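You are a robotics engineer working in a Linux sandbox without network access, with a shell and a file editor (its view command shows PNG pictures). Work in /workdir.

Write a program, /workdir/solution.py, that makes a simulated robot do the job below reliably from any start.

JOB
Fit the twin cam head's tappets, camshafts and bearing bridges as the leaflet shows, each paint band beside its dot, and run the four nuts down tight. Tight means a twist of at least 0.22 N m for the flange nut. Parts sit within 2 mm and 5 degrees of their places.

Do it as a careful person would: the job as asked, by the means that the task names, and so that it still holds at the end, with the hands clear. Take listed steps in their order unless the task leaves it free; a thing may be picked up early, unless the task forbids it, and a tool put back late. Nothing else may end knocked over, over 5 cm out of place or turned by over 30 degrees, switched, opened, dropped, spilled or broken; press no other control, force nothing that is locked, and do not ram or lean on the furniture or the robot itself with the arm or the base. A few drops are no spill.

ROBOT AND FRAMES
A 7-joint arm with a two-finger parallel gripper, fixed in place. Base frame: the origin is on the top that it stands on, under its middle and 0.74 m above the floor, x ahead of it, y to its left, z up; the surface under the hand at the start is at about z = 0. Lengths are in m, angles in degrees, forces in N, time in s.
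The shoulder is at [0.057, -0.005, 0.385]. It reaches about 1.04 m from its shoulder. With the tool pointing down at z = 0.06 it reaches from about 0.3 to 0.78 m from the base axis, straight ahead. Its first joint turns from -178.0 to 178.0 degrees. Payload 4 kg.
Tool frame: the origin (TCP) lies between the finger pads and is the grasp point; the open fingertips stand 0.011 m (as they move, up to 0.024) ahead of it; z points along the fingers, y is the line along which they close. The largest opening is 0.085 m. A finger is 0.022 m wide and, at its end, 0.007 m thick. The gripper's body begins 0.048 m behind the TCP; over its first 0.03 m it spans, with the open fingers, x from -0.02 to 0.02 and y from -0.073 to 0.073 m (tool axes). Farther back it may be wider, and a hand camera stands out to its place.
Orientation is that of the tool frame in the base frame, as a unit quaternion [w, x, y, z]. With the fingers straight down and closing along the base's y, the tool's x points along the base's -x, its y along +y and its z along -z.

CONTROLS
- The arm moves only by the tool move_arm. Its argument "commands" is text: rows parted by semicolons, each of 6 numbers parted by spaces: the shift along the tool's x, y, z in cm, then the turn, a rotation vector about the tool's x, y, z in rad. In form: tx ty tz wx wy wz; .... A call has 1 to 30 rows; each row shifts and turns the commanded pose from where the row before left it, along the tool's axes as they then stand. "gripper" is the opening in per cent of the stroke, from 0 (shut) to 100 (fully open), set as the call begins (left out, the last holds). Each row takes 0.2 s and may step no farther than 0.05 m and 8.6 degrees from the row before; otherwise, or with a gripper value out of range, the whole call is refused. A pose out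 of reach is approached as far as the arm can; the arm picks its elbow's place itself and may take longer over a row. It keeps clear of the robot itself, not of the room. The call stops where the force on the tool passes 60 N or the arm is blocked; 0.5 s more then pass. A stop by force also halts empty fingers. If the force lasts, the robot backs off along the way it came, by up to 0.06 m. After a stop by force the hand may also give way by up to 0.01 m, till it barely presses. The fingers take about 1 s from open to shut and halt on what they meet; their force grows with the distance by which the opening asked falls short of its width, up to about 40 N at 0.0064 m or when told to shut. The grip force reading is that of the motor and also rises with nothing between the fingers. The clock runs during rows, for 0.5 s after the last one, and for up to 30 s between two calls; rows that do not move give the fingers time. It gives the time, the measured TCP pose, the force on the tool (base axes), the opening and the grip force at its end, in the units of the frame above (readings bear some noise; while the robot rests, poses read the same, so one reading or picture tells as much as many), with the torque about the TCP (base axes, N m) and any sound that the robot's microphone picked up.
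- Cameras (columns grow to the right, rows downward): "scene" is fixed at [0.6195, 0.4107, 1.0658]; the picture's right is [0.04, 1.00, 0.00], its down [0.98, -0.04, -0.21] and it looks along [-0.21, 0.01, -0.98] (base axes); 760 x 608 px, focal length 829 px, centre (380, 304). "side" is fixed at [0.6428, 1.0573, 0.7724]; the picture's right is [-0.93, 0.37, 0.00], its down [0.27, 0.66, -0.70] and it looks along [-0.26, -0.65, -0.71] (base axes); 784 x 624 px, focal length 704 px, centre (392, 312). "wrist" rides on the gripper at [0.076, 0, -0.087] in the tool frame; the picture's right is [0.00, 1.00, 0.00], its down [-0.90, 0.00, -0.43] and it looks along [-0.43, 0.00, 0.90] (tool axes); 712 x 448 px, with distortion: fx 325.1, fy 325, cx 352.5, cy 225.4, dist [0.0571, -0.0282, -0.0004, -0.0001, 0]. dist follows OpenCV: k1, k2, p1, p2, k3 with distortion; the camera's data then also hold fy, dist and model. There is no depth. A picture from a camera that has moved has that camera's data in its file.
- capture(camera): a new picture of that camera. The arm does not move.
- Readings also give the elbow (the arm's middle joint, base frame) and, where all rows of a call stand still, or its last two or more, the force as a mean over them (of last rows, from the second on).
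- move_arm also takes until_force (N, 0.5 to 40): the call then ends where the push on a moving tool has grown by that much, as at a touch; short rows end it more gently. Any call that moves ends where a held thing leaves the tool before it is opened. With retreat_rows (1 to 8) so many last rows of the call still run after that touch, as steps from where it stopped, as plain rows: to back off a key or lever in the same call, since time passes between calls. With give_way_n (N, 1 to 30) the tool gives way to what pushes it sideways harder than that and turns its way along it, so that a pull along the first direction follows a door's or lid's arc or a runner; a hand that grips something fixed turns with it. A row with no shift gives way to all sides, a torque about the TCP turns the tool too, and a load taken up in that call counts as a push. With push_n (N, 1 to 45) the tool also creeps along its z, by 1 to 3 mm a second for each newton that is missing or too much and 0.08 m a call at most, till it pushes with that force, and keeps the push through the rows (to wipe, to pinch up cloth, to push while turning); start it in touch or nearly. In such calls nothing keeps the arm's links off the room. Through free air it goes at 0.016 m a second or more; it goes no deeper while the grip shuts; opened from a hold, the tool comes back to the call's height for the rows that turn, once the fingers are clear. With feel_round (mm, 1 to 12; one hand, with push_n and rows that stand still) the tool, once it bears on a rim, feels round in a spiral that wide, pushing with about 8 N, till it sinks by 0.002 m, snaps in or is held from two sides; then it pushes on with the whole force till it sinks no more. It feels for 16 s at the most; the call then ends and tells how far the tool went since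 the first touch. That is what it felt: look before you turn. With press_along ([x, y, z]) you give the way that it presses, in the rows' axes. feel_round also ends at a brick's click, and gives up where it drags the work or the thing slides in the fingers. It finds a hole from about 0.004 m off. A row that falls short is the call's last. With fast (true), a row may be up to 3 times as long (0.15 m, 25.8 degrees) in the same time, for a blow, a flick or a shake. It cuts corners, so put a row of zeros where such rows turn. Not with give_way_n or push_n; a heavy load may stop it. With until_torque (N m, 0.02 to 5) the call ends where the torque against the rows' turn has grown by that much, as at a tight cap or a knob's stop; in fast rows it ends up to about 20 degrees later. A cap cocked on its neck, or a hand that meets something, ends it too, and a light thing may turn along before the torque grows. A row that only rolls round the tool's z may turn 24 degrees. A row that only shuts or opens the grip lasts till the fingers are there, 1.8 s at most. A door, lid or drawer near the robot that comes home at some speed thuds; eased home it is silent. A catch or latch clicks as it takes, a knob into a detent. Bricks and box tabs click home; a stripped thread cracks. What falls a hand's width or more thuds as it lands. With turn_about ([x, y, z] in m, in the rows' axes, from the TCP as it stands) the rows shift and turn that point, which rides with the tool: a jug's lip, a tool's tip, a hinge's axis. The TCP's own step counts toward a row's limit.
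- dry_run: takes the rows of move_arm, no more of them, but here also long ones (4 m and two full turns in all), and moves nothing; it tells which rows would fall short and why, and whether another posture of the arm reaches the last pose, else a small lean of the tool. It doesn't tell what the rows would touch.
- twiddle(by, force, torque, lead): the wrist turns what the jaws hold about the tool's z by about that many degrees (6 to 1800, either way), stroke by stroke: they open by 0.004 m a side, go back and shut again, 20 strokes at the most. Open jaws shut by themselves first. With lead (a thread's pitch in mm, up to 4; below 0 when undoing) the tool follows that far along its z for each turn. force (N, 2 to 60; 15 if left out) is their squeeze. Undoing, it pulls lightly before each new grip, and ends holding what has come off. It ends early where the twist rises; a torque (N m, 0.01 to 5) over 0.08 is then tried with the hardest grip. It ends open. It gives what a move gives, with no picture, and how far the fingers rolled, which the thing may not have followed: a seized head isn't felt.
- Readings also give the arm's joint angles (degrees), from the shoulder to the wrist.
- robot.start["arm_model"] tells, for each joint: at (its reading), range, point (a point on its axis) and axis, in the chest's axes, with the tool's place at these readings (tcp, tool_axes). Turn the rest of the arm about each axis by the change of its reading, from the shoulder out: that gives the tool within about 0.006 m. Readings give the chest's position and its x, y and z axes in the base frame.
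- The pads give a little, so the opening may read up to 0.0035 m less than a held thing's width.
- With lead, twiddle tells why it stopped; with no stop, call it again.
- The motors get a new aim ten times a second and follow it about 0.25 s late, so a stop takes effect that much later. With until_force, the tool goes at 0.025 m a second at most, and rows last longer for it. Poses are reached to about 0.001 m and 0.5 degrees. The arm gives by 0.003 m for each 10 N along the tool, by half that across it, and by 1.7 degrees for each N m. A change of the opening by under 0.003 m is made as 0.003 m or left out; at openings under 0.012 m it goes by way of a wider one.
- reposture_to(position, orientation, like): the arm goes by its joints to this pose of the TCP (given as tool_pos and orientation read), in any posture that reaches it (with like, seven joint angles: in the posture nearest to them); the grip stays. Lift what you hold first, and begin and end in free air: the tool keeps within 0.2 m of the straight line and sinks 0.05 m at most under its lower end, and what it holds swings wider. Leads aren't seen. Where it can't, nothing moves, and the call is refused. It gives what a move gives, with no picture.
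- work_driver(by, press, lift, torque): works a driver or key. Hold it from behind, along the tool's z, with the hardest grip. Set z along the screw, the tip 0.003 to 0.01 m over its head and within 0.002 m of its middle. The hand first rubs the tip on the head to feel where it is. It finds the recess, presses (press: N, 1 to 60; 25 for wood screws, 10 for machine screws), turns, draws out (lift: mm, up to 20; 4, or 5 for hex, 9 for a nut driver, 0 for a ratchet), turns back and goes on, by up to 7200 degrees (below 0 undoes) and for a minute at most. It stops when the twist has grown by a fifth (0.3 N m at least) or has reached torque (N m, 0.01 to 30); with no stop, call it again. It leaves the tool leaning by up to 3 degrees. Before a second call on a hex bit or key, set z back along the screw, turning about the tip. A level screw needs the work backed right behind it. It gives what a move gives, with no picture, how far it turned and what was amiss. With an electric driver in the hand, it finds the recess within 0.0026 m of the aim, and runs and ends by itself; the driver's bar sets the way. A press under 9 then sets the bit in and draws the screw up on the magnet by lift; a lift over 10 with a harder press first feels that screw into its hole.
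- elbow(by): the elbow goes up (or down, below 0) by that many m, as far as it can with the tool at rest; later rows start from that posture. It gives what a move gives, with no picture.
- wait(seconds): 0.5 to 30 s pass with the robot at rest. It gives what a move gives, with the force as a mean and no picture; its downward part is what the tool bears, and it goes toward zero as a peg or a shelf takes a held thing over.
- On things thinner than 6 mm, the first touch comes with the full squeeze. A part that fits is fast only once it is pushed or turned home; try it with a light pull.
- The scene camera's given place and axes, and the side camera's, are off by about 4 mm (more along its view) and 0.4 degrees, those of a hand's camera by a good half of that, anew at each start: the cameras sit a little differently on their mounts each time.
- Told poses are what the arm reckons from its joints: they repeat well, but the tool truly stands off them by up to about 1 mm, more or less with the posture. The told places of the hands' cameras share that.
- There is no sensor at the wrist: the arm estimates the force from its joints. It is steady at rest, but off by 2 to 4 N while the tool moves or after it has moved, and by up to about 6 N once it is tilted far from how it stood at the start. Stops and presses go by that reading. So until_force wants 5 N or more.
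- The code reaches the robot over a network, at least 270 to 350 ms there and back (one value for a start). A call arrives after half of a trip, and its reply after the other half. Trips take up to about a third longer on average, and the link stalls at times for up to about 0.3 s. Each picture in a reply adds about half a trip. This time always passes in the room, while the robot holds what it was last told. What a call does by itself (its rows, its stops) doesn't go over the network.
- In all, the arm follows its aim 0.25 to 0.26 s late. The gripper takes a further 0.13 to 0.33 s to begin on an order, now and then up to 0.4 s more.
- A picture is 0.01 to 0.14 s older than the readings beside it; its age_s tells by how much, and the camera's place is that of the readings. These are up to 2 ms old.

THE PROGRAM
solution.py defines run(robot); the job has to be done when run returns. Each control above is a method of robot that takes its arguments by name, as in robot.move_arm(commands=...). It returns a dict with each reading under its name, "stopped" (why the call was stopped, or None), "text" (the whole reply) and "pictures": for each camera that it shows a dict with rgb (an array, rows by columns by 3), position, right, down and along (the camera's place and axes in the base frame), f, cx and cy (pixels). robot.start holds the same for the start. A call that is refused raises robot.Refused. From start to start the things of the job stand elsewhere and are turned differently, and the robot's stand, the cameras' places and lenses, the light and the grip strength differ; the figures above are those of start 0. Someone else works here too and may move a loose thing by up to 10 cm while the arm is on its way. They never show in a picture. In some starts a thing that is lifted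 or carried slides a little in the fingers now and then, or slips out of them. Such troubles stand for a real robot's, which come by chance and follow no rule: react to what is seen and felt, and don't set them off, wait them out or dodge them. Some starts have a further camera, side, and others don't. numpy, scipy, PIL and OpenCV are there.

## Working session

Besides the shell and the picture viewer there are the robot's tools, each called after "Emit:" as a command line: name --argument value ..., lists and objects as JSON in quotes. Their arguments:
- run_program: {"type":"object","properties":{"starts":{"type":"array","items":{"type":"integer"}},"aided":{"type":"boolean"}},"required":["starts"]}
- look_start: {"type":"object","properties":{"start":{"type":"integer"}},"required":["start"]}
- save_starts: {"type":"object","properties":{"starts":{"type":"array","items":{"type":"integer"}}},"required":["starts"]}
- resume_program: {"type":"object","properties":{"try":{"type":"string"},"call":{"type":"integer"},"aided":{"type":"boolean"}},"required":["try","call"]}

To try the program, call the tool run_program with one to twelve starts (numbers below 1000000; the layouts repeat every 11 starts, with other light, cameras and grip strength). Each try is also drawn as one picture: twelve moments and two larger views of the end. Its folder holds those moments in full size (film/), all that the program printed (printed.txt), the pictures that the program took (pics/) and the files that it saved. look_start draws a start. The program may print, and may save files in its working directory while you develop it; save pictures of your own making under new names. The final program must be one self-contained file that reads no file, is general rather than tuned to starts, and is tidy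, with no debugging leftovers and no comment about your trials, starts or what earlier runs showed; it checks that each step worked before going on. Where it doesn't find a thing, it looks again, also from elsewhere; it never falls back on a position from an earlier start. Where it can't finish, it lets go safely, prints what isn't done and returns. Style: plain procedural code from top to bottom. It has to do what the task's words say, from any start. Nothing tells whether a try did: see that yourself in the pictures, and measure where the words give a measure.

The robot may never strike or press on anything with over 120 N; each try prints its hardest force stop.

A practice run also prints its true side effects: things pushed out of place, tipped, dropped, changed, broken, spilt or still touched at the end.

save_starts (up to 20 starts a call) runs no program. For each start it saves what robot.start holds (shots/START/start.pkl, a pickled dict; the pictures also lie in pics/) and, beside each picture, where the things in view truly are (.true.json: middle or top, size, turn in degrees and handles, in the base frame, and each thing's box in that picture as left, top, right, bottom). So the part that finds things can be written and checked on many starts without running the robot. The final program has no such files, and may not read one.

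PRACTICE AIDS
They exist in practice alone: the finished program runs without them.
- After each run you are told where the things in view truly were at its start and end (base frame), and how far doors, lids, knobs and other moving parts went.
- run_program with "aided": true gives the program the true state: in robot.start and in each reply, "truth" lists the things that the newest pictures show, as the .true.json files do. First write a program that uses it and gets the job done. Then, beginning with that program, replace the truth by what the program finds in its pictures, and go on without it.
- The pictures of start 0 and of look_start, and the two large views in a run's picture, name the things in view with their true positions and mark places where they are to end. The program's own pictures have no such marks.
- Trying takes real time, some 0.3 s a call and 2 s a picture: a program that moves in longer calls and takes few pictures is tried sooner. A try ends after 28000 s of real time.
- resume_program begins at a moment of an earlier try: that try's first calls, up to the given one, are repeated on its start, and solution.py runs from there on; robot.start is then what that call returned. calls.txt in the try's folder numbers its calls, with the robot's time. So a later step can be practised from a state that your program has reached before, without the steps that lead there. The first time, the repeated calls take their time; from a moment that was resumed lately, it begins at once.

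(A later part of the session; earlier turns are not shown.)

```bash
cd /workdir && ls && wc -l src/*.py && cat src/p1.py
```

```text
dev
pics
runs
shots
solution.py
src
start0
w
  347 src/p1.py
  398 src/p2.py
  406 src/p3.py
 1151 total
"""Fit the twin cam head's tappets, camshafts, bearing bridges and nuts.

Lengths are in metres and angles in radians. A pose is a pair (position, 3 x 3 axes).
"""
from collections import namedtuple
from types import SimpleNamespace

import cv2
import numpy as np
from scipy.ndimage import gaussian_filter1d
from scipy.spatial.transform import Rotation

DEG = np.pi / 180
UP = np.array([0.0, 0.0, 1.0])
EYE = np.eye(3)

# The arm and the hand.
SHOULDER = np.array([0.06, 0.0, 0.385])
WRIST_TO_TCP = 0.3095
WRIST_REACH = (0.255, 0.722)
CAMERA = np.array([0.0756, 0.0, -0.0859])
SIGHT = np.array([-0.26, 0.0, 0.966])
STROKE = 0.0852
LAST_JOINT = 168 * DEG
TRAVEL = 0.17

# The head, in its own frame: the blue dot lies towards +y and the sprockets go towards +x.
FACE = 0.062
BORES = (-0.075, -0.0342, 0.0342, 0.075)
CAM_LINE = 0.028
SADDLE = 0.086
PEDESTAL = 0.1025
STUD_LINE = 0.0473
STUD_TOP = 0.115
TAPPET_TOP = 0.070
BRIDGE_TOP = 0.104
NUT_HEIGHT = 0.008
LEAD_IN = 0.003
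PITCH = 0.00125
TIGHT = 0.22

# The parts. The origin is the middle of the top face, or of a camshaft's paint band, and x runs
# along a part, so that the jaws close along y. rest: the origin's height on a tray; bite: how far
# the fingertips reach below the origin; play: what the jaws open beyond the width.
Part = namedtuple('Part', 'shape tray width rest bite play')
PARTS = {
    'inlet tappet': Part('tappet', 'blue', width=0.028, rest=0.029, bite=0.0065, play=0.009),
    'exhaust tappet': Part('tappet', 'blue', width=0.024, rest=0.029, bite=0.0065, play=0.009),
    'inlet camshaft': Part('camshaft', 'green', width=0.020, rest=0.032, bite=0.007, play=0.008),
    'exhaust camshaft': Part('camshaft', 'green', width=0.020, rest=0.032, bite=0.007, play=0.008),
    'bridge': Part('bridge', 'green', width=0.016, rest=0.023, bite=0.008, play=0.006),
    'nut': Part('nut', 'blue', width=0.013, rest=0.019, bite=0.0045, play=0.008),
}

arm = SimpleNamespace()
world = SimpleNamespace()


# ---------------------------------------------------------------- geometry

def vec(*values):
    return np.array(values, float)


def norm(v):
    return np.linalg.norm(v, axis=-1)


def unit(v):
    return v / np.maximum(norm(v), 1e-12)[..., None]


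def wrap(angle, period=2 * np.pi):
    return (angle + period / 2) % period - period / 2


def turned(rotation_vector):
    return Rotation.from_rotvec(rotation_vector).as_matrix()


def turn_of(axes):
    return Rotation.from_matrix(axes).as_rotvec()


def spin(yaw):
    return turned(UP * yaw)


def heading(direction):
    return np.arctan2(direction[1], direction[0])


def compose(a, b):
    return a[0] + a[1] @ b[0], a[1] @ b[1]


def inverse(pose):
    return -pose[1].T @ pose[0], pose[1].T


def raised(pose, by):
    return pose[0] + UP * by, pose[1]


def spun(pose, yaw):
    return pose[0], pose[1] @ spin(yaw)


def at_height(pose, z):
    return raised(pose, z - pose[0][2])


def attitude(yaw, lean=(0.0, 0.0)):
    """Tool axes with the camera's side towards yaw and the fingers down, swung that way and to its left by lean."""
    return spin(yaw) @ turned([lean[1], -lean[0], 0.0]) @ np.diag([1.0, -1.0, -1.0])


def yaw_and_lean(axes):
    lean = unit(axes[:2, 2]) * np.arccos(np.clip(-axes[2, 2], -1, 1))
    yaw = heading(turned([-lean[1], lean[0], 0.0]) @ axes[:, 0])
    return yaw, lean @ spin(yaw)[:2, :2]


def wrist_of(pose):
    return pose[0] - WRIST_TO_TCP * pose[1][:, 2] - SHOULDER


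def in_reach(pose):
    return WRIST_REACH[0] < norm(wrist_of(pose)) < WRIST_REACH[1]


def drawn_in(pose):
    """The pose shifted towards the base as far as it takes to bring it within reach."""
    wrist = wrist_of(pose)
    excess = norm(wrist[:2]) - np.sqrt((WRIST_REACH[1] + 0.008) ** 2 - wrist[2] ** 2)
    return pose[0] - max(excess, 0) * unit(wrist * [1, 1, 0]), pose[1]


def roll_of(pose):
    """The tool's yaw counted from the arm's own plane, which is about the last joint's angle."""
    return wrap(yaw_and_lean(pose[1])[0] - heading(wrist_of(pose)))


def tip_length(gap):
    """How far the fingertips stand ahead of the TCP at this opening."""
    return np.sqrt(0.0571 ** 2 - (gap / 2 - 0.0049) ** 2) - 0.0331


def box(pose, x, y, z):
    """A box with these ranges in the frame of pose, as its own pose and its half sizes."""
    low, high = np.array([x, y, z], float).T
    return compose(pose, ((low + high) / 2, EYE)), np.abs(high - low) / 2


def finger_boxes(tool, gap):
    tip, inner = tip_length(gap), gap / 2
    boxes = []
    for side in (-1, 1):
        for half, y, z in ((0.011, (inner, inner + 0.007), (tip - 0.038, tip)),
                           (0.009, (inner + 0.006, inner + 0.0135), (tip - 0.04, tip - 0.006)),
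                           (0.014, (inner + 0.002, inner + 0.018), (tip - 0.05, tip - 0.036)),
                           (0.018, (inner + 0.004, inner + 0.033), (tip - 0.062, tip - 0.043)),
                           (0.019, (inner / 2, inner / 2 + 0.052), (-0.06, tip - 0.06))):
            boxes.append(box(tool, (-half, half), side * vec(*y), z))
    return boxes


def hand_boxes(tool, gap):
    return finger_boxes(tool, gap) + [
        box(tool, (-0.02, 0.02), (-0.072, 0.072), (-0.1, -0.05)),
        box(tool, (-0.056, 0.1), (-0.02, 0.02), (-0.17, -0.082)),
        box(tool, (-0.038, 0.038), (-0.038, 0.038), (-0.3, -0.096))]


def part_boxes(kind, pose):
    shape, half = PARTS[kind].shape, PARTS[kind].width / 2
    if shape == 'tappet':
        return [box(spun(pose, yaw * DEG), (-0.87 * half, 0.87 * half), (-0.5 * half, 0.5 * half), (-0.024, 0))
                for yaw in (0, 60, 120)]
    if shape == 'nut':
        return [box(pose, (-0.008, 0.008), (-0.008, 0.008), (-NUT_HEIGHT, 0))]
    if shape == 'bridge':
        return [box(pose, (-0.056, 0.056), (-half, half), (-0.018, 0))]
    lobes = [box(pose, (x - 0.006, x + 0.006), np.sign(x) * vec(-0.015, 0.022), (-0.015, 0.015)) for x in BORES]
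    return lobes + [box(pose, (-0.112, 0.121), (-half, half), (-half, half)),
                    box(pose, (0.121, 0.128), (-0.023, 0.023), (-0.012, 0.012)),
                    box(pose, (0.121, 0.128), (-0.012, 0.012), (-0.0235, 0.0235))]


def deck_boxes(head):
    """What stands on the head's face: pedestals, studs and the parts fitted so far."""
    boxes = []
    for x in (-PEDESTAL, PEDESTAL):
        boxes.append(box(head, (x - 0.008, x + 0.008), (-0.056, 0.056), (FACE, SADDLE)))
        boxes += [box(head, (x - 0.004, x + 0.004), (y - 0.004, y + 0.004), (SADDLE, STUD_TOP))
                  for y in (-STUD_LINE, STUD_LINE)]
    for kind, place in world.fitted:
        boxes += part_boxes(kind, compose(head, place))
    return boxes


def head_boxes():
    return deck_boxes(world.head) + [box(world.head, (-0.12, 0.12), (-0.065, 0.065), (0, FACE))]


def top_points(boxes):
    """Points that cover the tops of the boxes, with a second layer a little further down."""
    points = []
    for (centre, axes), half in boxes:
        xs, ys = (np.linspace(-h, h, 2 + int(h / 0.003)) for h in half[:2])
        grid = np.stack(np.meshgrid(xs, ys, [half[2], max(half[2] - 0.012, 0)]), -1)
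        points.append(centre + grid.reshape(-1, 3) @ axes.T)
    return np.vstack(points)


def clearance(tool, gap, points):
    """The least distance between the hand and the points."""
    points = points[norm(points - tool[0]) < 0.17]
    if not len(points):
        return 0.1
    return min(norm(np.maximum(np.abs((points - centre) @ axes) - half, 0)).min()
               for (centre, axes), half in hand_boxes(tool, gap))


# ---------------------------------------------------------------- moving

def take_reading(reply):
    w, x, y, z = reply['orientation']
    arm.pose = vec(*reply['tool_pos']) - arm.bias, Rotation.from_quat([x, y, z, w]).as_matrix()
    arm.gap = reply['finger_gap']
    arm.force = vec(*reply['wrist_force'])
    arm.twist = reply['torque'][2]
    arm.last_joint = reply['joint angles'][6] * DEG
    return reply


def reset_aim():
    """Rows start from the commanded pose, which is not told: begin estimating it anew."""
    arm.aim = arm.pose
    arm.doubt = np.diag([0.0015] * 3 + [0.3 * DEG] * 3) ** 2


def refine_aim():
    """One Kalman step of the commanded pose from the pose at which the tool stands in free air."""
    miss = np.r_[arm.pose[0] - arm.aim[0], turn_of(arm.pose[1] @ arm.aim[1].T)]
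    if norm(miss[:3]) > 0.006 or norm(miss[3:]) > 2 * DEG:
        reset_aim()
        return
    noise = np.diag([0.0003] * 3 + [0.15 * DEG] * 3) ** 2
    gain = arm.doubt @ np.linalg.inv(arm.doubt + noise)
    step = gain @ miss
    arm.aim = arm.aim[0] + step[:3], turned(step[3:]) @ arm.aim[1]
    arm.doubt = arm.doubt - gain @ arm.doubt + noise * 0.01


def path_through(goals, step, turn):
    """Poses from the commanded pose through the goals; the wrist turns the way its joint allows."""
    here = arm.aim
    roll = arm.last_joint + wrap(roll_of(here) - arm.last_joint)
    poses = []
    for goal in goals:
        (yaw, lean), (_, new_lean) = yaw_and_lean(here[1]), yaw_and_lean(goal[1])
        new_roll = roll + wrap(roll_of(goal) - roll)
        if abs(new_roll) > 185 * DEG and abs(new_roll) > abs(roll) + 5 * DEG:
            new_roll = wrap(new_roll)
        sweep = new_roll - roll + wrap(heading(wrist_of(goal)) - heading(wrist_of(here)))
        count = int(max(norm(goal[0] - here[0]) / step, np.hypot(sweep, norm(new_lean - lean)) / turn)) + 1
        shares = list(np.arange(1, count + 1) / count)
        if 0.012 < norm(goal[0] - here[0]) / count < 0.05:
            shares.insert(-1, 1 - 0.2 / count)
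        poses += [drawn_in((here[0] + s * (goal[0] - here[0]), attitude(yaw + s * sweep, lean + s * (new_lean - lean))))
                  for s in shares]
        here, roll = goal, new_roll
    return poses


def rows_of(poses):
    rows = []
    for a, b in zip([arm.aim] + poses, poses):
        shift, axes = compose(inverse(a), b)
        rows.append(' '.join('%.6f' % v for v in np.r_[100 * shift, turn_of(axes)]))
    return '; '.join(rows)


def feasible(*goals):
    rows = rows_of(path_through(goals, 0.5, 70 * DEG))
    return 'would fall short' not in arm.robot.dry_run(commands=rows)['text']


def follow(poses, gap=None, **options):
    """Run the rows through these poses. Returns why the arm stopped early, or None."""
    if gap is not None:
        options['gripper'] = float(np.clip(100 * gap / STROKE, 0, 100))
    for first in range(0, len(poses), 30):
        start, batch = arm.aim, poses[first:first + 30]
        reply = take_reading(arm.robot.move_arm(commands=rows_of(batch), **options))
        options.pop('gripper', None)
        arm.aim = batch[-1]
        way = arm.aim[0] - start[0]
        drift = np.eye(6)
        drift[:3, 3:] = np.cross(way, EYE)
        arm.doubt = drift @ arm.doubt @ drift.T
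        if 'until_force' in options and reply['stopped'] and 'as was asked' in reply['stopped']:
            line = unit(way)
            arm.aim = start[0] + line * ((arm.pose[0] - start[0]) @ line), arm.aim[1]
            arm.doubt[:3, :3] += np.outer(line, line) * 0.0015 ** 2 + EYE * 0.0003 ** 2
            return reply['stopped']
        if reply['stopped'] or 'out of reach' in reply['text']:
            reset_aim()
            return reply['stopped'] or 'out of reach'
        if 'push_n' in options or norm(arm.pose[0] - arm.aim[0]) > 0.012:
            reset_aim()
    return None


def move(*goals, step=0.04, **options):
    return follow(path_through(goals, step, 8 * DEG), **options)


def lower_to(goal, force=7):
    """Go to the goal slowly, up to the first touch. Returns the height that is left."""
    move(goal, step=0.004, until_force=force)
    return arm.pose[0][2] - goal[0][2]


def set_jaws(gap):
    follow([arm.aim], gap=gap)


def roll_by(angle, lift, **options):
    """Shift up or down by lift, then turn about the tool's own axis, anticlockwise as seen from above."""
    start, count = raised(arm.aim, lift), int(abs(angle) / (15 * DEG)) + 1
    return follow([spun(start, -angle * k / count) for k in range(count + 1)], **options)


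def aloft(pose):
    """The pose lifted clear of everything on the table."""
    return at_height(pose, max(pose[0][2], TRAVEL))


def travel(goal, **options):
    """Straight up and across above everything, to the goal. Tells whether the hand got there."""
    for _ in range(3):
        rise = [aloft(arm.aim)] if arm.aim[0][2] < TRAVEL - 0.005 else []
        if not move(*rise, goal, **options) and norm(arm.pose[0] - goal[0]) < 0.01:
            return True
    return False
```

```bash
cd /workdir && cat src/p2.py
```

```text
# ---------------------------------------------------------------- seeing

def told_pose(picture):
    u, _, v = np.linalg.svd(np.array([picture['right'], picture['down'], picture['along']], float).T)
    return vec(*picture['position']), u @ v


def camera_of(picture, on_hand):
    cam = SimpleNamespace(
        image=picture['rgb'].astype(np.float32), told=told_pose(picture),
        focus=vec(picture['f'], picture.get('fy', picture['f'])), centre=vec(picture['cx'], picture['cy']),
        dist=picture.get('dist', np.zeros(5)), on_hand=on_hand, tool=arm.pose)
    if on_hand:
        cam.image *= world.balance
        cam.image = masked(cam, finger_boxes(arm.pose, arm.gap), 0.0015)
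    return cam


def snapshot(name='wrist'):
    """A new picture. The hand camera's told place is also the steadiest reading of the tool's pose."""
    picture = arm.robot.capture(camera=name)['pictures'][name]
    if name == 'wrist':
        pose = compose(told_pose(picture), inverse(arm.camera))
        arm.bias += 0.15 * (arm.pose[0] - pose[0])
        arm.pose = pose
        refine_aim()
    return camera_of(picture, name == 'wrist')


def eye_of(cam):
    return compose(cam.told, world.mount) if cam.on_hand else cam.told


def project(cam, points):
    position, axes = eye_of(cam)
    local = (points - position) @ axes
    x, y = np.moveaxis(local[..., :2] / np.maximum(local[..., 2:], 0.005), -1, 0)
    k1, k2, p1, p2, k3 = cam.dist
    r = np.minimum(x * x + y * y, 2.0)
    gain = 1 + r * (k1 + r * (k2 + r * k3))
    bent = np.stack([x * gain + 2 * p1 * x * y + p2 * (r + 2 * x * x),
                     y * gain + 2 * p2 * x * y + p1 * (r + 2 * y * y)], -1)
    return np.clip(bent * cam.focus + cam.centre, -5000, 5000)


def masked(cam, boxes, margin=0.001):
    """The camera's image with NaN wherever it shows one of the boxes."""
    corners = np.stack(np.meshgrid(*[[-1, 1]] * 3), -1).reshape(-1, 3)
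    mask = np.zeros(cam.image.shape[:2], np.uint8)
    for (centre, axes), half in boxes:
        outline = project(cam, centre + (corners * (half + margin)) @ axes.T)
        cv2.fillConvexPoly(mask, cv2.convexHull(outline.round().astype(np.int32)), 1)
    return np.where(mask[..., None] > 0, np.float32('nan'), cam.image)


def without(cam, boxes):
    return SimpleNamespace(**{**vars(cam), 'image': masked(cam, boxes)})


def colours(cam, points):
    pixels = project(cam, points).astype(np.float32).reshape(-1, points.shape[-2], 2)
    values = cv2.remap(cam.image, pixels[..., 0], pixels[..., 1], cv2.INTER_LINEAR,
                       borderMode=cv2.BORDER_CONSTANT, borderValue=(np.nan,) * 3)
    return values.reshape(points.shape)


def tinge(rgb, name):
    """How blue, red, green or yellow the colours are, whatever their brightness."""
    r, g, b = np.moveaxis(rgb, -1, 0)
    lead = {'blue': np.minimum(b - r, 2.5 * (b - g)), 'red': r - np.maximum(g, b), 'green': g - np.maximum(r, 0.85 * b),
            'yellow': np.minimum(r, 1.15 * g) - b}[name]
    return lead / (r + g + b + 30)


def mean_colour(cam, points):
    values = colours(cam, points)
    values = values[np.isfinite(values[:, 0])]
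    return np.median(values, 0) if len(values) > len(points) / 3 else np.full(3, np.nan)


def around(centre, radius, count=16):
    angles = np.arange(count) * 2 * np.pi / count
    return centre + radius * np.c_[np.cos(angles), np.sin(angles), 0 * angles]


# An outline is an array of rows: a point, its normal, its tangent, and the colour step that is
# expected along the normal (zeros where any step will do).
ANY, LIGHTER = vec(0, 0, 0), vec(0.58, 0.58, 0.58)
LESS = {'blue': vec(0.75, 0.1, -0.65), 'red': vec(-0.7, 0.55, 0.45)}


def contour(points, normals, tangents, step=ANY):
    return np.stack(np.broadcast_arrays(points, normals, tangents, step), 1)


def circle(centre, radius, count, step=ANY):
    normals = around(0 * UP, 1.0, count)
    return contour(centre + radius * normals, normals, np.cross(UP, normals), step)


def segment(a, b, count):
    tangent = unit(b - a)
    return contour(np.linspace(a, b, count), np.cross(tangent, UP), tangent)


def band_colour(kind):
    return 'blue' if kind.startswith('inlet') else 'red'


def head_outline():
    pieces = [circle(vec(x, 0, FACE), 0.009, 24, LIGHTER) for x in (-0.0545, 0.0545)]
    for side, colour, bore in ((1, 'blue', 0.01425), (-1, 'red', 0.0122)):
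        pieces.append(circle(vec(-0.012, side * 0.052, FACE), 0.0054, 24, LESS[colour]))
        pieces += [circle(vec(x, side * 0.052, FACE), 0.0044, 20, LIGHTER) for x in (-0.084, 0.084)]
        pieces += [circle(vec(x, side * CAM_LINE, FACE), bore, 24, LIGHTER) for x in BORES]
    return np.vstack(pieces)


def camshaft_outline(kind, eye):
    """The shaft's flanks and the band's ends as they show from eye, in the shaft's frame."""
    along, paint = vec(1, 0, 0), LESS[band_colour(kind)]
    facing = unit(eye * [0, 1, 1])
    flank = np.cross(facing, along)
    bulge = 0.01 ** 2 / norm(eye[1:])
    pieces = []
    for side in (-1, 1):
        for a, b, radius in ((0, 0.012, 0.0101), (0.015, 0.026, 0.01), (0.044, 0.065, 0.01), (0.096, 0.11, 0.011)):
            xs = np.arange(a + 0.001, b, 0.002 if radius == 0.01 else 0.001)
            axis = np.outer(np.r_[-xs, xs], along)
            pieces.append(contour(axis + side * radius * flank + bulge * facing, side * flank, along))
        angles = np.linspace(-0.9, 0.9, 14)[:, None]
        radial = np.cos(angles) * facing + np.sin(angles) * flank
        pieces.append(contour(side * 0.013 * along + 0.01 * radial, side * along, np.cross(along, radial), paint))
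    return np.vstack(pieces)


def outline_of(kind, pose, cam):
    """The edges that the camera should see on a thing at this pose, in the base frame."""
    shape = 'head' if kind == 'head' else PARTS[kind].shape
    if shape == 'head':
        rows = head_outline()
    elif shape == 'tappet':
        rows = circle(0 * UP, PARTS[kind].width / 2 - 0.0002, 48)
    elif shape == 'nut':
        corners = around(0 * UP, 0.0075, 6)
        rows = np.vstack([circle(0 * UP, 0.0042, 24)] + [
            segment(0.8 * a + 0.2 * b, 0.2 * a + 0.8 * b, 5) for a, b in zip(corners, np.roll(corners, -1, 0))])
    elif shape == 'bridge':
        rows = np.vstack([piece for side in (-1, 1) for piece in (
            circle(vec(side * STUD_LINE, 0, 0), 0.0042, 24),
            segment(side * vec(-0.05, -0.008, 0), side * vec(0.05, -0.008, 0), 30))])
    else:
        rows = camshaft_outline(kind, pose[1].T @ (eye_of(cam)[0] - pose[0]))
    rows[:, :3] = rows[:, :3] @ pose[1].T
    rows[:, 0] += pose[0]
    return rows


def find_edges(cam, rows, span):
    """Search along each normal for its edge.

    Returns the points whose search lay in view, how far off their edges are (in pixels, NaN where
    there is none), and by how many pixels a shift of the point along each axis would move the edge.
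    """
    points, normals, tangents, steps = np.moveaxis(rows, 1, 0)
    rays = points - eye_of(cam)[0]
    across = unit(np.cross(tangents, rays))
    slope = np.sum(across * normals, 1)
    lever = across * (np.sign(slope) * cam.focus[0] / norm(rays))[:, None]
    offsets = np.linspace(-span, span, 21)
    pixels = np.abs(slope) * cam.focus[0] / norm(rays)
    values = colours(cam, points[:, None] + normals[:, None] * offsets[:, None])
    seen = np.isfinite(values).all((1, 2)) & (np.abs(slope) > 0.3)
    if not seen.any():
        return points[seen], np.zeros(0), lever[seen]
    values, steps, pixels = values[seen], steps[seen], pixels[seen]
    spacing = pixels * span / 10
    change = gaussian_filter1d(values, max(0.7 / np.median(spacing), 0.7), axis=1, order=1, mode='nearest')
    strength = np.where(norm(steps)[:, None] > 0, np.sum(change * steps[:, None], 2), norm(change))
    best = np.argmax(strength * (1 - 0.4 * (offsets / span) ** 2), 1)
    index = np.clip(best, 1, 19)
    before, peak, after = (strength[np.arange(len(index)), index + k] for k in (-1, 0, 1))
    place = index - 10 + np.clip(0.5 * (before - after) / np.minimum(before - 2 * peak + after, -1e-6), -2, 2)
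    found = (best > 1) & (best < 19) & (peak / spacing > 4)
    return points[seen], np.where(found, place * spacing, np.nan), lever[seen]


def robust_solve(matrix, misses, limit, prior, offset):
    """Least squares with Tukey's weights; prior and offset hold the unknowns near their first guess."""
    matrix, misses = matrix[np.isfinite(misses)], misses[np.isfinite(misses)]
    step = np.zeros(len(prior))
    for width in limit * vec(3, 2, 1.4, 1, 1):
        weights = np.maximum(1 - ((misses - matrix @ step) / width) ** 2, 0) ** 2
        normal = matrix.T @ (matrix * weights[:, None]) + np.diag(prior ** -2.0)
        step = np.linalg.solve(normal, matrix.T @ (weights * misses) - offset / prior ** 2)
    return step, np.linalg.inv(normal)


def freedom(x=0.0, y=0.0, z=0.0, roll=0.0, pitch=0.0, yaw=0.0):
    return np.maximum(vec(x, y, z, roll, pitch, yaw), 1e-7)


FLAT = freedom(x=0.01, y=0.01, yaw=0.1)


def fit(kind, pose, cams, free=FLAT, spans=(0.004, 0.002, 0.0012), frame=None):
    """Pull a thing's outline onto the edges in the pictures, as far as free allows along frame's axes."""
    frame = pose[1] if frame is None else frame
    total = np.zeros(6)
    for span in spans:
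        found = [find_edges(cam, outline_of(kind, pose, cam), span) for cam in cams]
        points, misses, levers = (np.concatenate(column) for column in zip(*found))
        matrix = np.c_[levers @ frame, np.cross(points - pose[0], levers) @ frame]
        step, spread = robust_solve(matrix, misses, max(600 * span, 1.2), free, total)
        pose = pose[0] + frame @ step[:3], turned(frame @ step[3:]) @ pose[1]
        total += step
    agree = np.abs(np.nan_to_num(misses, nan=9) - matrix @ step) < 1.0
    return SimpleNamespace(kind=kind, pose=pose, shift=total, spread=np.sqrt(np.diag(spread)), count=agree.sum(),
                           share=agree.sum() / max(len(agree), 1), match=edge_match(kind, pose, cams[-1]))


def calibrate(head, cams):
    """Refine the hand camera's mounting and the head's pose together, from views turned differently."""
    prior = np.r_[0.01, 0.01, 0.1, 0.003, 0.003, 0.007, [0.4 * DEG] * 3]
    total = np.zeros(9)
    for span in (0.007, 0.005, 0.003, 0.002, 0.0015, 0.0012):
        rows, misses = [], []
        for cam in cams:
            points, miss, levers = find_edges(without(cam, deck_boxes(head)), outline_of('head', head, cam), span)
            eye, axes = eye_of(cam)
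            rows.append(np.c_[levers[:, :2], np.cross(points - head[0], levers)[:, 2],
                              -levers @ axes, -np.cross(points - eye, levers) @ axes])
            misses.append(miss)
        step, _ = robust_solve(np.vstack(rows), np.concatenate(misses), max(900 * span, 1.2), prior, total)
        head = head[0] + vec(*step[:2], 0), head[1] @ spin(step[2])
        world.mount = compose(world.mount, (step[3:6], turned(step[6:])))
        total += step
    return head


def plan_view(cam, centre, half, cell):
    """The picture as it would look from straight above the level of centre, and each cell's place."""
    steps = np.arange(-half, half, cell)
    places = centre + np.stack(np.meshgrid(steps, steps, [0.0]), -1)[:, :, 0]
    return colours(cam, places), places


def peaks(score, least, apart, most):
    """Indices of the highest local maxima of a score map."""
    score = np.nan_to_num(score).astype(np.float32)
    size = 2 * int(apart) + 1
    rows, columns = np.nonzero((score >= cv2.dilate(score, np.ones((size, size), np.uint8))) & (score > least))
    order = np.argsort(-score[rows, columns])[:most]
    return list(zip(rows[order], columns[order]))


def paint_spots(flat, places, colour, radius, least, most=10):
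    """The middles of patches of this colour and size that stand out from what is around them."""
    cell = places[0, 1, 0] - places[0, 0, 0]
    amount = np.nan_to_num(tinge(flat, colour)).astype(np.float32)
    score = cv2.GaussianBlur(amount, None, 0.55 * radius / cell) - cv2.GaussianBlur(amount, None, 1.6 * radius / cell)
    return [places[index] for index in peaks(score, least, radius / cell, most)]


def round_spots(flat, places, radius, least, most):
    """The middles of circles of this radius, from the directions of the edges around them."""
    cell = places[0, 1, 0] - places[0, 0, 0]
    smooth = cv2.GaussianBlur(flat, None, 0.8)
    slope = (cv2.Sobel(smooth, -1, 1, 0) + 1j * cv2.Sobel(smooth, -1, 0, 1)) / 8
    field = np.nan_to_num((slope ** 2).sum(2) / ((np.abs(slope) ** 2).sum(2) + 3.0 ** 2))
    steps = np.arange(-int(radius / cell) - 3, int(radius / cell) + 4)
    grid = steps + 1j * steps[:, None]
    ring = np.exp(-0.5 * ((np.abs(grid) - radius / cell) / 0.7) ** 2)
    kernel = ring * np.exp(2j * np.angle(grid)) / ring.sum()
    score = sum(cv2.filter2D(side(field).astype(np.float32), -1, side(kernel)) for side in (np.real, np.imag))
    return [places[index] for index in peaks(score, least, radius / cell / 2, most)]


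def edge_match(kind, pose, cam, width=0.0009):
    """How well the picture's colour steps line up with the outline at this pose, from 0 to 1."""
    points, normals, tangents, _ = np.moveaxis(outline_of(kind, pose, cam), 1, 0)
    a, b, c, d = colours(cam, points + width * np.stack([normals, -normals, tangents, -tangents]))
    across, along = norm(a - b), norm(c - d)
    scores = np.maximum(across - along, 0) / (across + 15)
    return np.nansum(scores) / max(np.isfinite(scores).sum(), 24)


def head_in(cam, centre, half):
    """The head's pose from its two dots and its holes, or None."""
    flat, places = plan_view(cam, vec(*centre[:2], FACE), half, 0.001 if half < 0.35 else 0.002)
    best = None
    reds = paint_spots(flat, places, 'red', 0.0055, 0.03, 30)
    for blue in paint_spots(flat, places, 'blue', 0.0055, 0.03, 40):
        for red in reds:
            if abs(norm(blue - red) - 0.104) < 0.008:
                axes = spin(heading(blue - red) - np.pi / 2)
                pose = (blue + red) / 2 - axes @ vec(-0.012, 0, FACE), axes
                found = fit('head', pose, [without(cam, deck_boxes(pose))],
                            freedom(x=0.01, y=0.01, z=0.008, yaw=0.1), (0.005, 0.004, 0.003, 0.002))
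                if found.count > 50 and found.match > 0.4 and (best is None or found.count > best.count):
                    best = found
    return best and at_height(best.pose, 0)


def tray_in(cam, colour):
    """The middle of the tray of this colour, from a picture of the whole table, or None."""
    flat, places = plan_view(cam, vec(0.3, 0.15, 0.006), 0.8, 0.004)
    mask = (tinge(flat, colour) > (0.14 if colour == 'blue' else 0.07)) & (norm(places - SHOULDER * [1, 1, 0]) < 0.98)
    mask = cv2.morphologyEx(mask.astype(np.uint8), cv2.MORPH_CLOSE, np.ones((9, 9), np.uint8))
    best, middle = 0.012, None
    for patch in cv2.findContours(mask, cv2.RETR_EXTERNAL, cv2.CHAIN_APPROX_SIMPLE)[0]:
        (column, row), sides, _ = cv2.minAreaRect(patch)
        area = cv2.contourArea(patch) * 0.004 ** 2
        if area > best and max(sides) * 0.004 < 0.33 and min(sides) * 0.004 > 0.09:
            best, middle = area, places[0, 0] + 0.004 * vec(column, row, 0)
    return middle


def guesses_in(cam, kind, centre, half):
    """Rough poses at which the picture may show a part of this kind."""
    part = PARTS[kind]
    cell = np.clip(0.8 * norm(eye_of(cam)[0] - centre) / cam.focus[0], 0.0005, 0.001)
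    proud = 0.008 * UP * (part.shape == 'camshaft')
    flat, places = plan_view(cam, centre + proud, half, cell)
    if part.shape == 'tappet':
        return [(p, EYE) for p in round_spots(flat, places, part.width / 2, 0.35, 14)]
    if part.shape == 'bridge':
        holes = round_spots(flat, places, 0.0043, 0.35, 24)
        return [((a + b) / 2, spin(heading(a - b))) for k, a in enumerate(holes) for b in holes[:k]
                if abs(norm(a - b) - 2 * STUD_LINE) < 0.005]
    if part.shape == 'nut':
        spots = [p for p in round_spots(flat, places, 0.0043, 0.25, 24)
                 if tinge(mean_colour(cam, around(p, 0.0055)), 'yellow') > 0.03]
        yaws = np.arange(0, 60, 6) * DEG
    else:
        spots = [p - proud for p in paint_spots(flat, places, band_colour(kind), 0.012, 0.08, 4)]
        yaws = np.arange(0, 180, 2) * DEG
    return [max(((p, spin(yaw)) for yaw in yaws), key=lambda pose: edge_match(kind, pose, cam)) for p in spots]


def looks_like(kind, pose, cam):
    """Whether the colours at this pose are those of the part."""
    shape = PARTS[kind].shape
    if shape == 'nut':
        return tinge(mean_colour(cam, around(pose[0], 0.0056)), 'yellow') > 0.02
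    if shape == 'camshaft':
        band, bare = (mean_colour(cam, pose[0] + 0.009 * UP + np.outer(xs, pose[1][:, 0]))
                      for xs in (np.linspace(-0.01, 0.01, 9), vec(-24, -21, -18, 18, 21, 24) / 1000))
        return tinge(band, band_colour(kind)) > 0.12 > tinge(bare, band_colour(kind))
    top = mean_colour(cam, around(pose[0], 0.005 if shape == 'bridge' else 0.008))
    grey = tinge(top, 'blue') < 0.17 and tinge(top, 'green') < 0.08 and tinge(top, 'yellow') < 0.1
    return grey and (kind == 'exhaust tappet' or top.mean() > 70)


def convincing(thing, cam):
    least = 0.33 if PARTS[thing.kind].shape == 'camshaft' else 0.52
    return thing.count > 24 and thing.share > 0.65 and thing.match > least and looks_like(thing.kind, thing.pose, cam)


def sprocket_first(pose, cam):
    """The camshaft's pose with x towards its black sprocket, or None if its ends are not in view."""
    disc = vec(0.122, 0, 0) + around(0 * UP, 0.018, 24)[:, [2, 0, 1]]
    poses = [spun(pose, yaw) for yaw in (0, np.pi)]
    shades = [colours(cam, p + disc[disc[:, 2] > 0] @ axes.T).max(1) for p, axes in poses]
    if min(np.isfinite(shade).sum() for shade in shades) < 6:
        return None
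    one, other = (np.nanmedian(shade) for shade in shades)
    return poses[int(other < one)] if min(one, other) < 0.75 * max(one, other) else None


def parts_in(cam, kind, centre, half):
    """The parts of this kind that lie within half of centre, at its height."""
    found = [fit(kind, pose, [cam], spans=(0.005, 0.003, 0.002, 0.0015))
             for pose in guesses_in(cam, kind, centre, half)]
    kept = []
    for thing in sorted(found, key=lambda thing: -thing.match):
        if convincing(thing, cam) and all(norm(thing.pose[0] - other.pose[0]) > 0.014 for other in kept):
            if PARTS[kind].shape == 'camshaft':
                thing.pose = sprocket_first(thing.pose, cam)
            if thing.pose:
                kept.append(thing)
    return kept


def driver_in(cam, centre, half):
    """Boxes around the red handle of the nut driver, which stands tall among the parts."""
    flat, places = plan_view(cam, vec(*centre[:2], 0.1), half, 0.002)
    mask = (tinge(flat, 'red') > 0.2).astype(np.uint8)
    boxes = []
    for patch in cv2.findContours(mask, cv2.RETR_EXTERNAL, cv2.CHAIN_APPROX_SIMPLE)[0]:
        (column, row), sides, angle = cv2.minAreaRect(patch)
        if 0.045 < max(sides) * 0.002 < 0.12 and min(sides) * 0.002 > 0.008:
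            pose = places[0, 0] + 0.002 * vec(column, row, 0), spin((angle + 90 * (sides[1] > sides[0])) * DEG)
            boxes += [box(pose, (-0.05, 0.05), (-0.011, 0.011), (-0.015, 0.01)),
                      box(pose, (-0.013, 0.013), (-0.013, 0.013), (-0.1, -0.065))]
    return boxes
```

```bash
cd /workdir && cat src/p3.py
```

```text
# ---------------------------------------------------------------- finding things

def viewpoint(target, distance, roll):
    """A pose in reach from which the hand camera has the target in the middle of its clear view."""
    for lean in np.arange(0, 60, 4) * DEG:
        axes = attitude(heading(target - SHOULDER) + roll, lean * vec(np.cos(roll), -np.sin(roll)))
        pose = aloft((target - axes @ (CAMERA + distance * SIGHT), axes))
        if in_reach(pose):
            break
    return drawn_in(pose)


def look_at(target, distance, roll=None):
    if roll is None:
        roll = np.clip(arm.last_joint, -140 * DEG, 140 * DEG)
    travel(viewpoint(target, distance, roll))
    return snapshot()


def search_spots(near):
    """Places all over the work area, nearest first."""
    spots = [SHOULDER * [1, 1, 0] + radius * spin(angle * DEG)[:, 0]
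             for radius, apart in ((0.38, 30), (0.62, 20)) for angle in range(-50, 131, apart)]
    return sorted(spots, key=lambda spot: norm(spot - near))


def head_spots():
    if world.head:
        yield world.head[0]
    seen = head_in(snapshot('scene'), vec(0.3, 0.2, 0), 0.65)
    if seen:
        yield seen[0]
    yield from search_spots((seen or world.head or arm.pose)[0])


def find_head():
    """Look for the head where it was, then where the fixed camera has it, then everywhere."""
    for spot in head_spots():
        for roll in (None, 0.0):
            cam = look_at(vec(*spot[:2], FACE), 0.28, roll)
            seen = head_in(without(cam, held_boxes()), spot, 0.22)
            if seen:
                world.head = seen
                return True
    return False


def held_boxes():
    return part_boxes(world.kind, compose(arm.pose, world.held)) if world.held else []


def track_head(cam):
    """Update the head's pose from a picture. Tells whether it showed about where it was."""
    cam = without(cam, deck_boxes(world.head) + held_boxes())
    seen = fit('head', world.head, [cam], spans=(0.005, 0.003, 0.002, 0.0012))
    if seen.count < 25 or seen.share < 0.6 or seen.match < 0.42:
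        return False
    world.head = seen.pose
    return True


def learn_camera():
    """Measure how the hand camera sits on its mount, and its colour cast, from three views of the head."""
    for _ in range(3):
        if not find_head():
            return False
        first = 1 if arm.last_joint > 0 else -1
        cams = [look_at(world.head[0] + FACE * UP, 0.21, first * roll * DEG) for roll in (120, 0, -120)]
        mount = world.mount
        world.head = calibrate(world.head, cams)
        checks = [fit('head', world.head, [without(cam, deck_boxes(world.head))]) for cam in cams]
        if all(check.share > 0.65 and norm(check.shift[:3]) < 0.001 for check in checks):
            metal = np.nanmean([mean_colour(cam, around(world.head[0] + FACE * UP, 0.012)) for cam in cams], 0)
            world.balance = (metal.mean() / metal).astype(np.float32)
            return True
        world.mount = mount
    return False


def in_plain_view(cam, point):
    return np.isfinite(colours(cam, around(point, 0.018))).all()


def survey(spot, kinds):
    """Look down on a spot and note the loose parts and the driver around it."""
    cam = without(look_at(vec(*spot[:2], 0.02), 0.33), head_boxes())
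    found = [thing for kind in kinds for thing in parts_in(cam, kind, vec(*spot[:2], PARTS[kind].rest), 0.2)]
    world.loose = found + [
        old for old in world.loose
        if not (old.kind in kinds and np.abs(old.pose[0] - spot)[:2].max() < 0.17 and in_plain_view(cam, old.pose[0]))
        and all(norm(old.pose[0] - new.pose[0]) > 0.014 for new in found)]
    world.driver = driver_in(cam, spot, 0.22) or world.driver


def loose(kind):
    return [thing for thing in world.loose if thing.kind == kind]


def survey_tray(colour):
    spot = world.trays[colour]
    if spot is not None:
        survey(spot, [kind for kind, part in PARTS.items() if part.tray == colour])


def find_trays():
    cam = snapshot('scene')
    for colour in world.trays:
        spot = tray_in(cam, colour)
        if spot is not None:
            world.trays[colour] = spot


def find_part(kind, near):
    """Search for a loose part of this kind: where it was last, on its tray, then everywhere."""
    if near is not None:
        survey(near, PARTS)
    if not loose(kind):
        find_trays()
        survey_tray(PARTS[kind].tray)
    for spot in search_spots(arm.pose[0] if near is None else near):
        if not loose(kind):
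            survey(spot, PARTS)
    return bool(loose(kind))


# ---------------------------------------------------------------- planning

def opening(kind):
    return PARTS[kind].width + PARTS[kind].play


def grips_of(kind):
    """Poses of the tool in a part's own frame, each with the price of its lean."""
    part = PARTS[kind]
    shaft = part.shape == 'camshaft'
    for pitch in np.arange(-24, 25, 3) * DEG:
        for roll in np.arange(-36, 37, 3) * DEG if shaft else [0.0]:
            for side in (0, np.pi) if shaft else [0.0]:
                bite = part.bite - (0 if shaft else 0.004 * abs(np.tan(pitch)))
                axes = attitude(side, (pitch, 0))
                position = vec(0.008 * shaft, 0, -bite) - tip_length(part.width) * axes[:, 2]
                rolled = turned([roll, 0, 0])
                yield (rolled @ position, rolled @ axes), 14 * np.hypot(pitch, roll)


def turns_of(pose, count):
    return [spun(pose, k * 2 * np.pi / count) for k in range(count)]


def workable(tool):
    return in_reach(tool) and in_reach(aloft(tool)) and abs(roll_of(tool)) < 160 * DEG


def room_at(tool, kind, points):
    return min(clearance(raised(tool, up), opening(kind), points) for up in (0, 0.012, 0.025))


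def plan_for(thing, place):
    """The cheapest way to take the thing and set it at the place on the head, or None."""
    kind = thing.kind
    others = [part for other in world.loose if other is not thing for part in part_boxes(other.kind, other.pose)]
    clutter, deck = top_points(others + world.driver + head_boxes()), top_points(deck_boxes(world.head))
    symmetry = {'tappet': 24, 'nut': 6, 'bridge': 2, 'camshaft': 1}[PARTS[kind].shape]
    places = turns_of(place, 24 if kind == 'nut' else symmetry)
    options = []
    for grip, price in grips_of(kind):
        takes = [(pose, compose(pose, grip)) for pose in turns_of(thing.pose, symmetry)]
        takes = [(pose, tool, roll_of(tool)) for pose, tool in takes if workable(tool)]
        puts = [(pose, compose(world.head, compose(pose, grip))) for pose in places] if takes else []
        for put, tool in puts:
            if workable(tool):
                view = max(put[0][:2] @ (tool[1][:, 0] @ world.head[1])[:2], 0.0)
                roll = roll_of(tool)
                options += [(price + 25 * view + 0.5 * (abs(first - arm.last_joint) + abs(roll - first)),
                             grip, take, take_tool, put, tool) for take, take_tool, first in takes]
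    rooms, refused = {}, set()
    for least in (0.004, 0.002, 0.0005):
        for _, grip, take, take_tool, put, put_tool in sorted(options, key=lambda option: option[0]):
            ends = (put_tool, deck), (take_tool, clutter)
            for tool, points in ends:
                if id(tool) not in rooms:
                    rooms[id(tool)] = room_at(tool, kind, points)
            if any(rooms[id(tool)] < least or id(tool) in refused for tool, _ in ends):
                continue
            refused.update(id(tool) for tool, _ in ends if not feasible(aloft(tool), raised(tool, -0.005)))
            if not any(id(tool) in refused for tool, _ in ends):
                return SimpleNamespace(grip=grip, take=take, put=put)
    return None


# ---------------------------------------------------------------- picking and placing

def holding():
    return arm.gap > PARTS[world.kind].width - 0.005


def pick(thing, plan):
    """Take the thing as planned. Tells whether it is in the hand."""
    kind, pose, cams = thing.kind, plan.take, []
    free = freedom(x=0.005, y=0.005, z=0.0005, yaw=0.05 * (PARTS[kind].shape != 'tappet'))
    if not travel(aloft(compose(pose, plan.grip))):
        return False
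    for height in (0.036, 0.0):
        cams.append(snapshot())
        seen = fit(kind, pose, cams, free, (0.006, 0.003, 0.002, 0.0012))
        if not convincing(seen, cams[-1]) or norm(seen.shift[:3]) > 0.008:
            return False
        pose = seen.pose
        if height and move(raised(compose(pose, plan.grip), height)):
            return False
    if lower_to(compose(pose, plan.grip)) > 0.003:
        return False
    set_jaws(0)
    if abs(arm.gap - PARTS[kind].width) > 0.0025:
        set_jaws(opening(kind))
        return False
    world.kind, world.held = kind, compose(inverse(arm.pose), pose)
    return True


def measure_held(cam):
    """Update where the part sits in the fingers."""
    free = freedom(x=0.002, y=0.0003, z=0.0005, pitch=0.005)
    seen = fit(world.kind, compose(cam.tool, world.held), [cam], free)
    if seen.count > 10 and seen.share > 0.6:
        world.held = compose(inverse(cam.tool), seen.pose)


def tool_for(put):
    return compose(compose(world.head, put), inverse(world.held))


def insert(put, entry, slack):
    """Lower the held part to its place from entry above it. Tells whether it came to within slack."""
    for _ in range(3):
        if not travel(aloft(tool_for(put))) or not holding():
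            return False
        cam = snapshot()
        measure_held(cam)
        if not track_head(cam):
            if find_head():
                continue
            return False
        move(raised(tool_for(put), entry + 0.012))
        cam = snapshot()
        if not holding():
            return False
        measure_held(cam)
        if not track_head(cam):
            continue
        goal = tool_for(put)
        move(raised(goal, entry + 0.005))
        if lower_to(goal, 8) < slack or lower_to(goal, 14) < slack:
            return True
    return False


def let_go():
    set_jaws(opening(world.kind))
    world.held = None
    move(raised(arm.aim, 0.035))


def height_over(kind, place):
    """How far a part stands above its place on the head, or None if it does not show there."""
    cam = snapshot()
    world.fitted.append((kind, place))
    track_head(cam)
    world.fitted.pop()
    free = freedom(x=0.0003, y=0.0003, z=0.005, yaw=1.0 * (kind == 'nut'))
    seen = fit(kind, compose(world.head, place), [cam], free, (0.006, 0.003, 0.002, 0.0012))
    return seen.shift[2] if seen.count > 15 and seen.share > 0.55 else None


def fit_part(kind, place, entry, slack):
    """Fetch a loose part of this kind and set it at its place on the head."""
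    near = None
    for _ in range(5):
        if not loose(kind) and not find_part(kind, near):
            return False
        if abs(arm.gap - opening(kind)) > 0.002:
            set_jaws(opening(kind))
        thing = min(loose(kind), key=lambda thing: norm(thing.pose[0] - world.head[0]))
        near, plan = thing.pose[0], plan_for(thing, place)
        world.loose = [other for other in world.loose if other is not thing]
        if plan and pick(thing, plan):
            inserted = insert(plan.put, entry, slack)
            if inserted:
                let_go()
                if height_over(kind, plan.put) is not None:
                    world.fitted.append((kind, plan.put))
                    return True
            elif holding():
                tool = compose(plan.take, inverse(world.held))
                travel(aloft(tool))
                move(raised(tool, 0.036))
                lower_to(tool)
                let_go()
            world.held = None
        survey(near, PARTS)
    return False


# ---------------------------------------------------------------- the nuts

def find_nut(guess, cams):
    free = freedom(x=0.003, y=0.003, z=0.001, yaw=0.3)
    guess = max((spun(guess, yaw * DEG) for yaw in range(0, 60, 6)), key=lambda pose: edge_match('nut', pose, cams[-1]))
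    seen = fit('nut', guess, cams, free, (0.002, 0.0015, 0.0012, 0.001))
    return seen.pose if seen.count > 25 and seen.share > 0.55 else None


def grip_on(nut, joint):
    """The tool's pose on two flats of the nut, with the last joint just short of this angle."""
    yaw = yaw_and_lean(arm.aim[1])[0] + joint - arm.last_joint
    yaw -= (yaw - heading(nut[1][:, 0])) % (60 * DEG)
    return nut[0] + UP * (tip_length(PARTS['nut'].width) - PARTS['nut'].bite + 0.0005), attitude(yaw)


def run_down(place):
    """Turn the nut down its stud, stroke by stroke, and tighten it. Tells whether it is tight."""
    nut = compose(world.head, place)
    move(raised(grip_on(nut, arm.last_joint + 30 * DEG), 0.004))
    for _ in range(14):
        cams = [snapshot()]
        roll_by(LAST_JOINT - 30 * DEG - arm.last_joint, 0)
        cams.append(snapshot())
        nut = find_nut(nut, cams)
        if nut is None:
            return False
        move(grip_on(nut, LAST_JOINT))
        set_jaws(0)
        before = arm.last_joint
        seated = roll_by(-LAST_JOINT - before, -0.001, until_torque=0.2)
        angle = arm.last_joint - before
        nut = spun(raised(nut, PITCH * angle / (2 * np.pi)), angle)
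        set_jaws(opening('nut'))
        move(raised(arm.aim, 0.004))
        if seated:
            break
    cams = [snapshot()]
    roll_by(-np.sign(arm.last_joint) * 90 * DEG, 0)
    cams.append(snapshot())
    nut = find_nut(nut, cams)
    if nut is None:
        return False
    move(grip_on(nut, arm.last_joint + 30 * DEG))
    set_jaws(0)
    rest, gap, twist = arm.twist, arm.gap, 0.0
    for _ in range(30):
        roll_by(-3 * DEG, 0)
        twist = max(twist, arm.twist - rest)
        if twist > 0.42 or arm.gap > gap + 0.001:
            break
    set_jaws(opening('nut'))
    move(raised(arm.aim, 0.035))
    return twist > TIGHT


# ---------------------------------------------------------------- the job

def steps():
    """The leaflet's steps: the part, its place on the head, from how high it slides in, and the slack."""
    sides = ('inlet', CAM_LINE), ('exhaust', -CAM_LINE)
    for side, y in sides:
        for x in BORES:
            yield side + ' tappet', (vec(x, y, TAPPET_TOP + 0.001), EYE), 0.016, 0.003
    for side, y in sides:
        yield side + ' camshaft', (vec(0, y, SADDLE), EYE), 0.014, 0.0015
    for x in (-PEDESTAL, PEDESTAL):
        yield 'bridge', (vec(x, 0, BRIDGE_TOP), spin(90 * DEG)), 0.029, 0.002
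    for x in (-PEDESTAL, PEDESTAL):
        for y in (-STUD_LINE, STUD_LINE):
            yield 'nut', (vec(x, y, STUD_TOP - LEAD_IN + NUT_HEIGHT - 0.001), EYE), 0.004, 0.0025


def do_job(todo):
    if not learn_camera():
        return
    find_trays()
    for colour in ('green', 'blue'):
        survey_tray(colour)
    while todo:
        kind, place, entry, slack = todo[0]
        if not fit_part(kind, place, entry, slack) or kind == 'nut' and not run_down(place):
            return
        todo.pop(0)


def run(robot):
    arm.robot, arm.bias = robot, np.zeros(3)
    take_reading(robot.start)
    camera = told_pose(robot.start['pictures']['wrist'])
    arm.camera = CAMERA, arm.pose[1].T @ camera[1]
    arm.bias = arm.pose[0] - compose(camera, inverse(arm.camera))[0]
    take_reading(robot.start)
    reset_aim()
    vars(world).update(head=None, fitted=[], loose=[], driver=[], trays={'blue': None, 'green': None},
                       kind=None, held=None, mount=(np.zeros(3), EYE), balance=np.ones(3, np.float32))
    todo = list(steps())
    do_job(todo)
    move(at_height(arm.aim, 0.25))
    for kind, place, _, _ in todo:
        print('Not done: the %s at x = %.0f mm, y = %.0f mm on the head.' % (kind, *1000 * place[0][:2]))
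```

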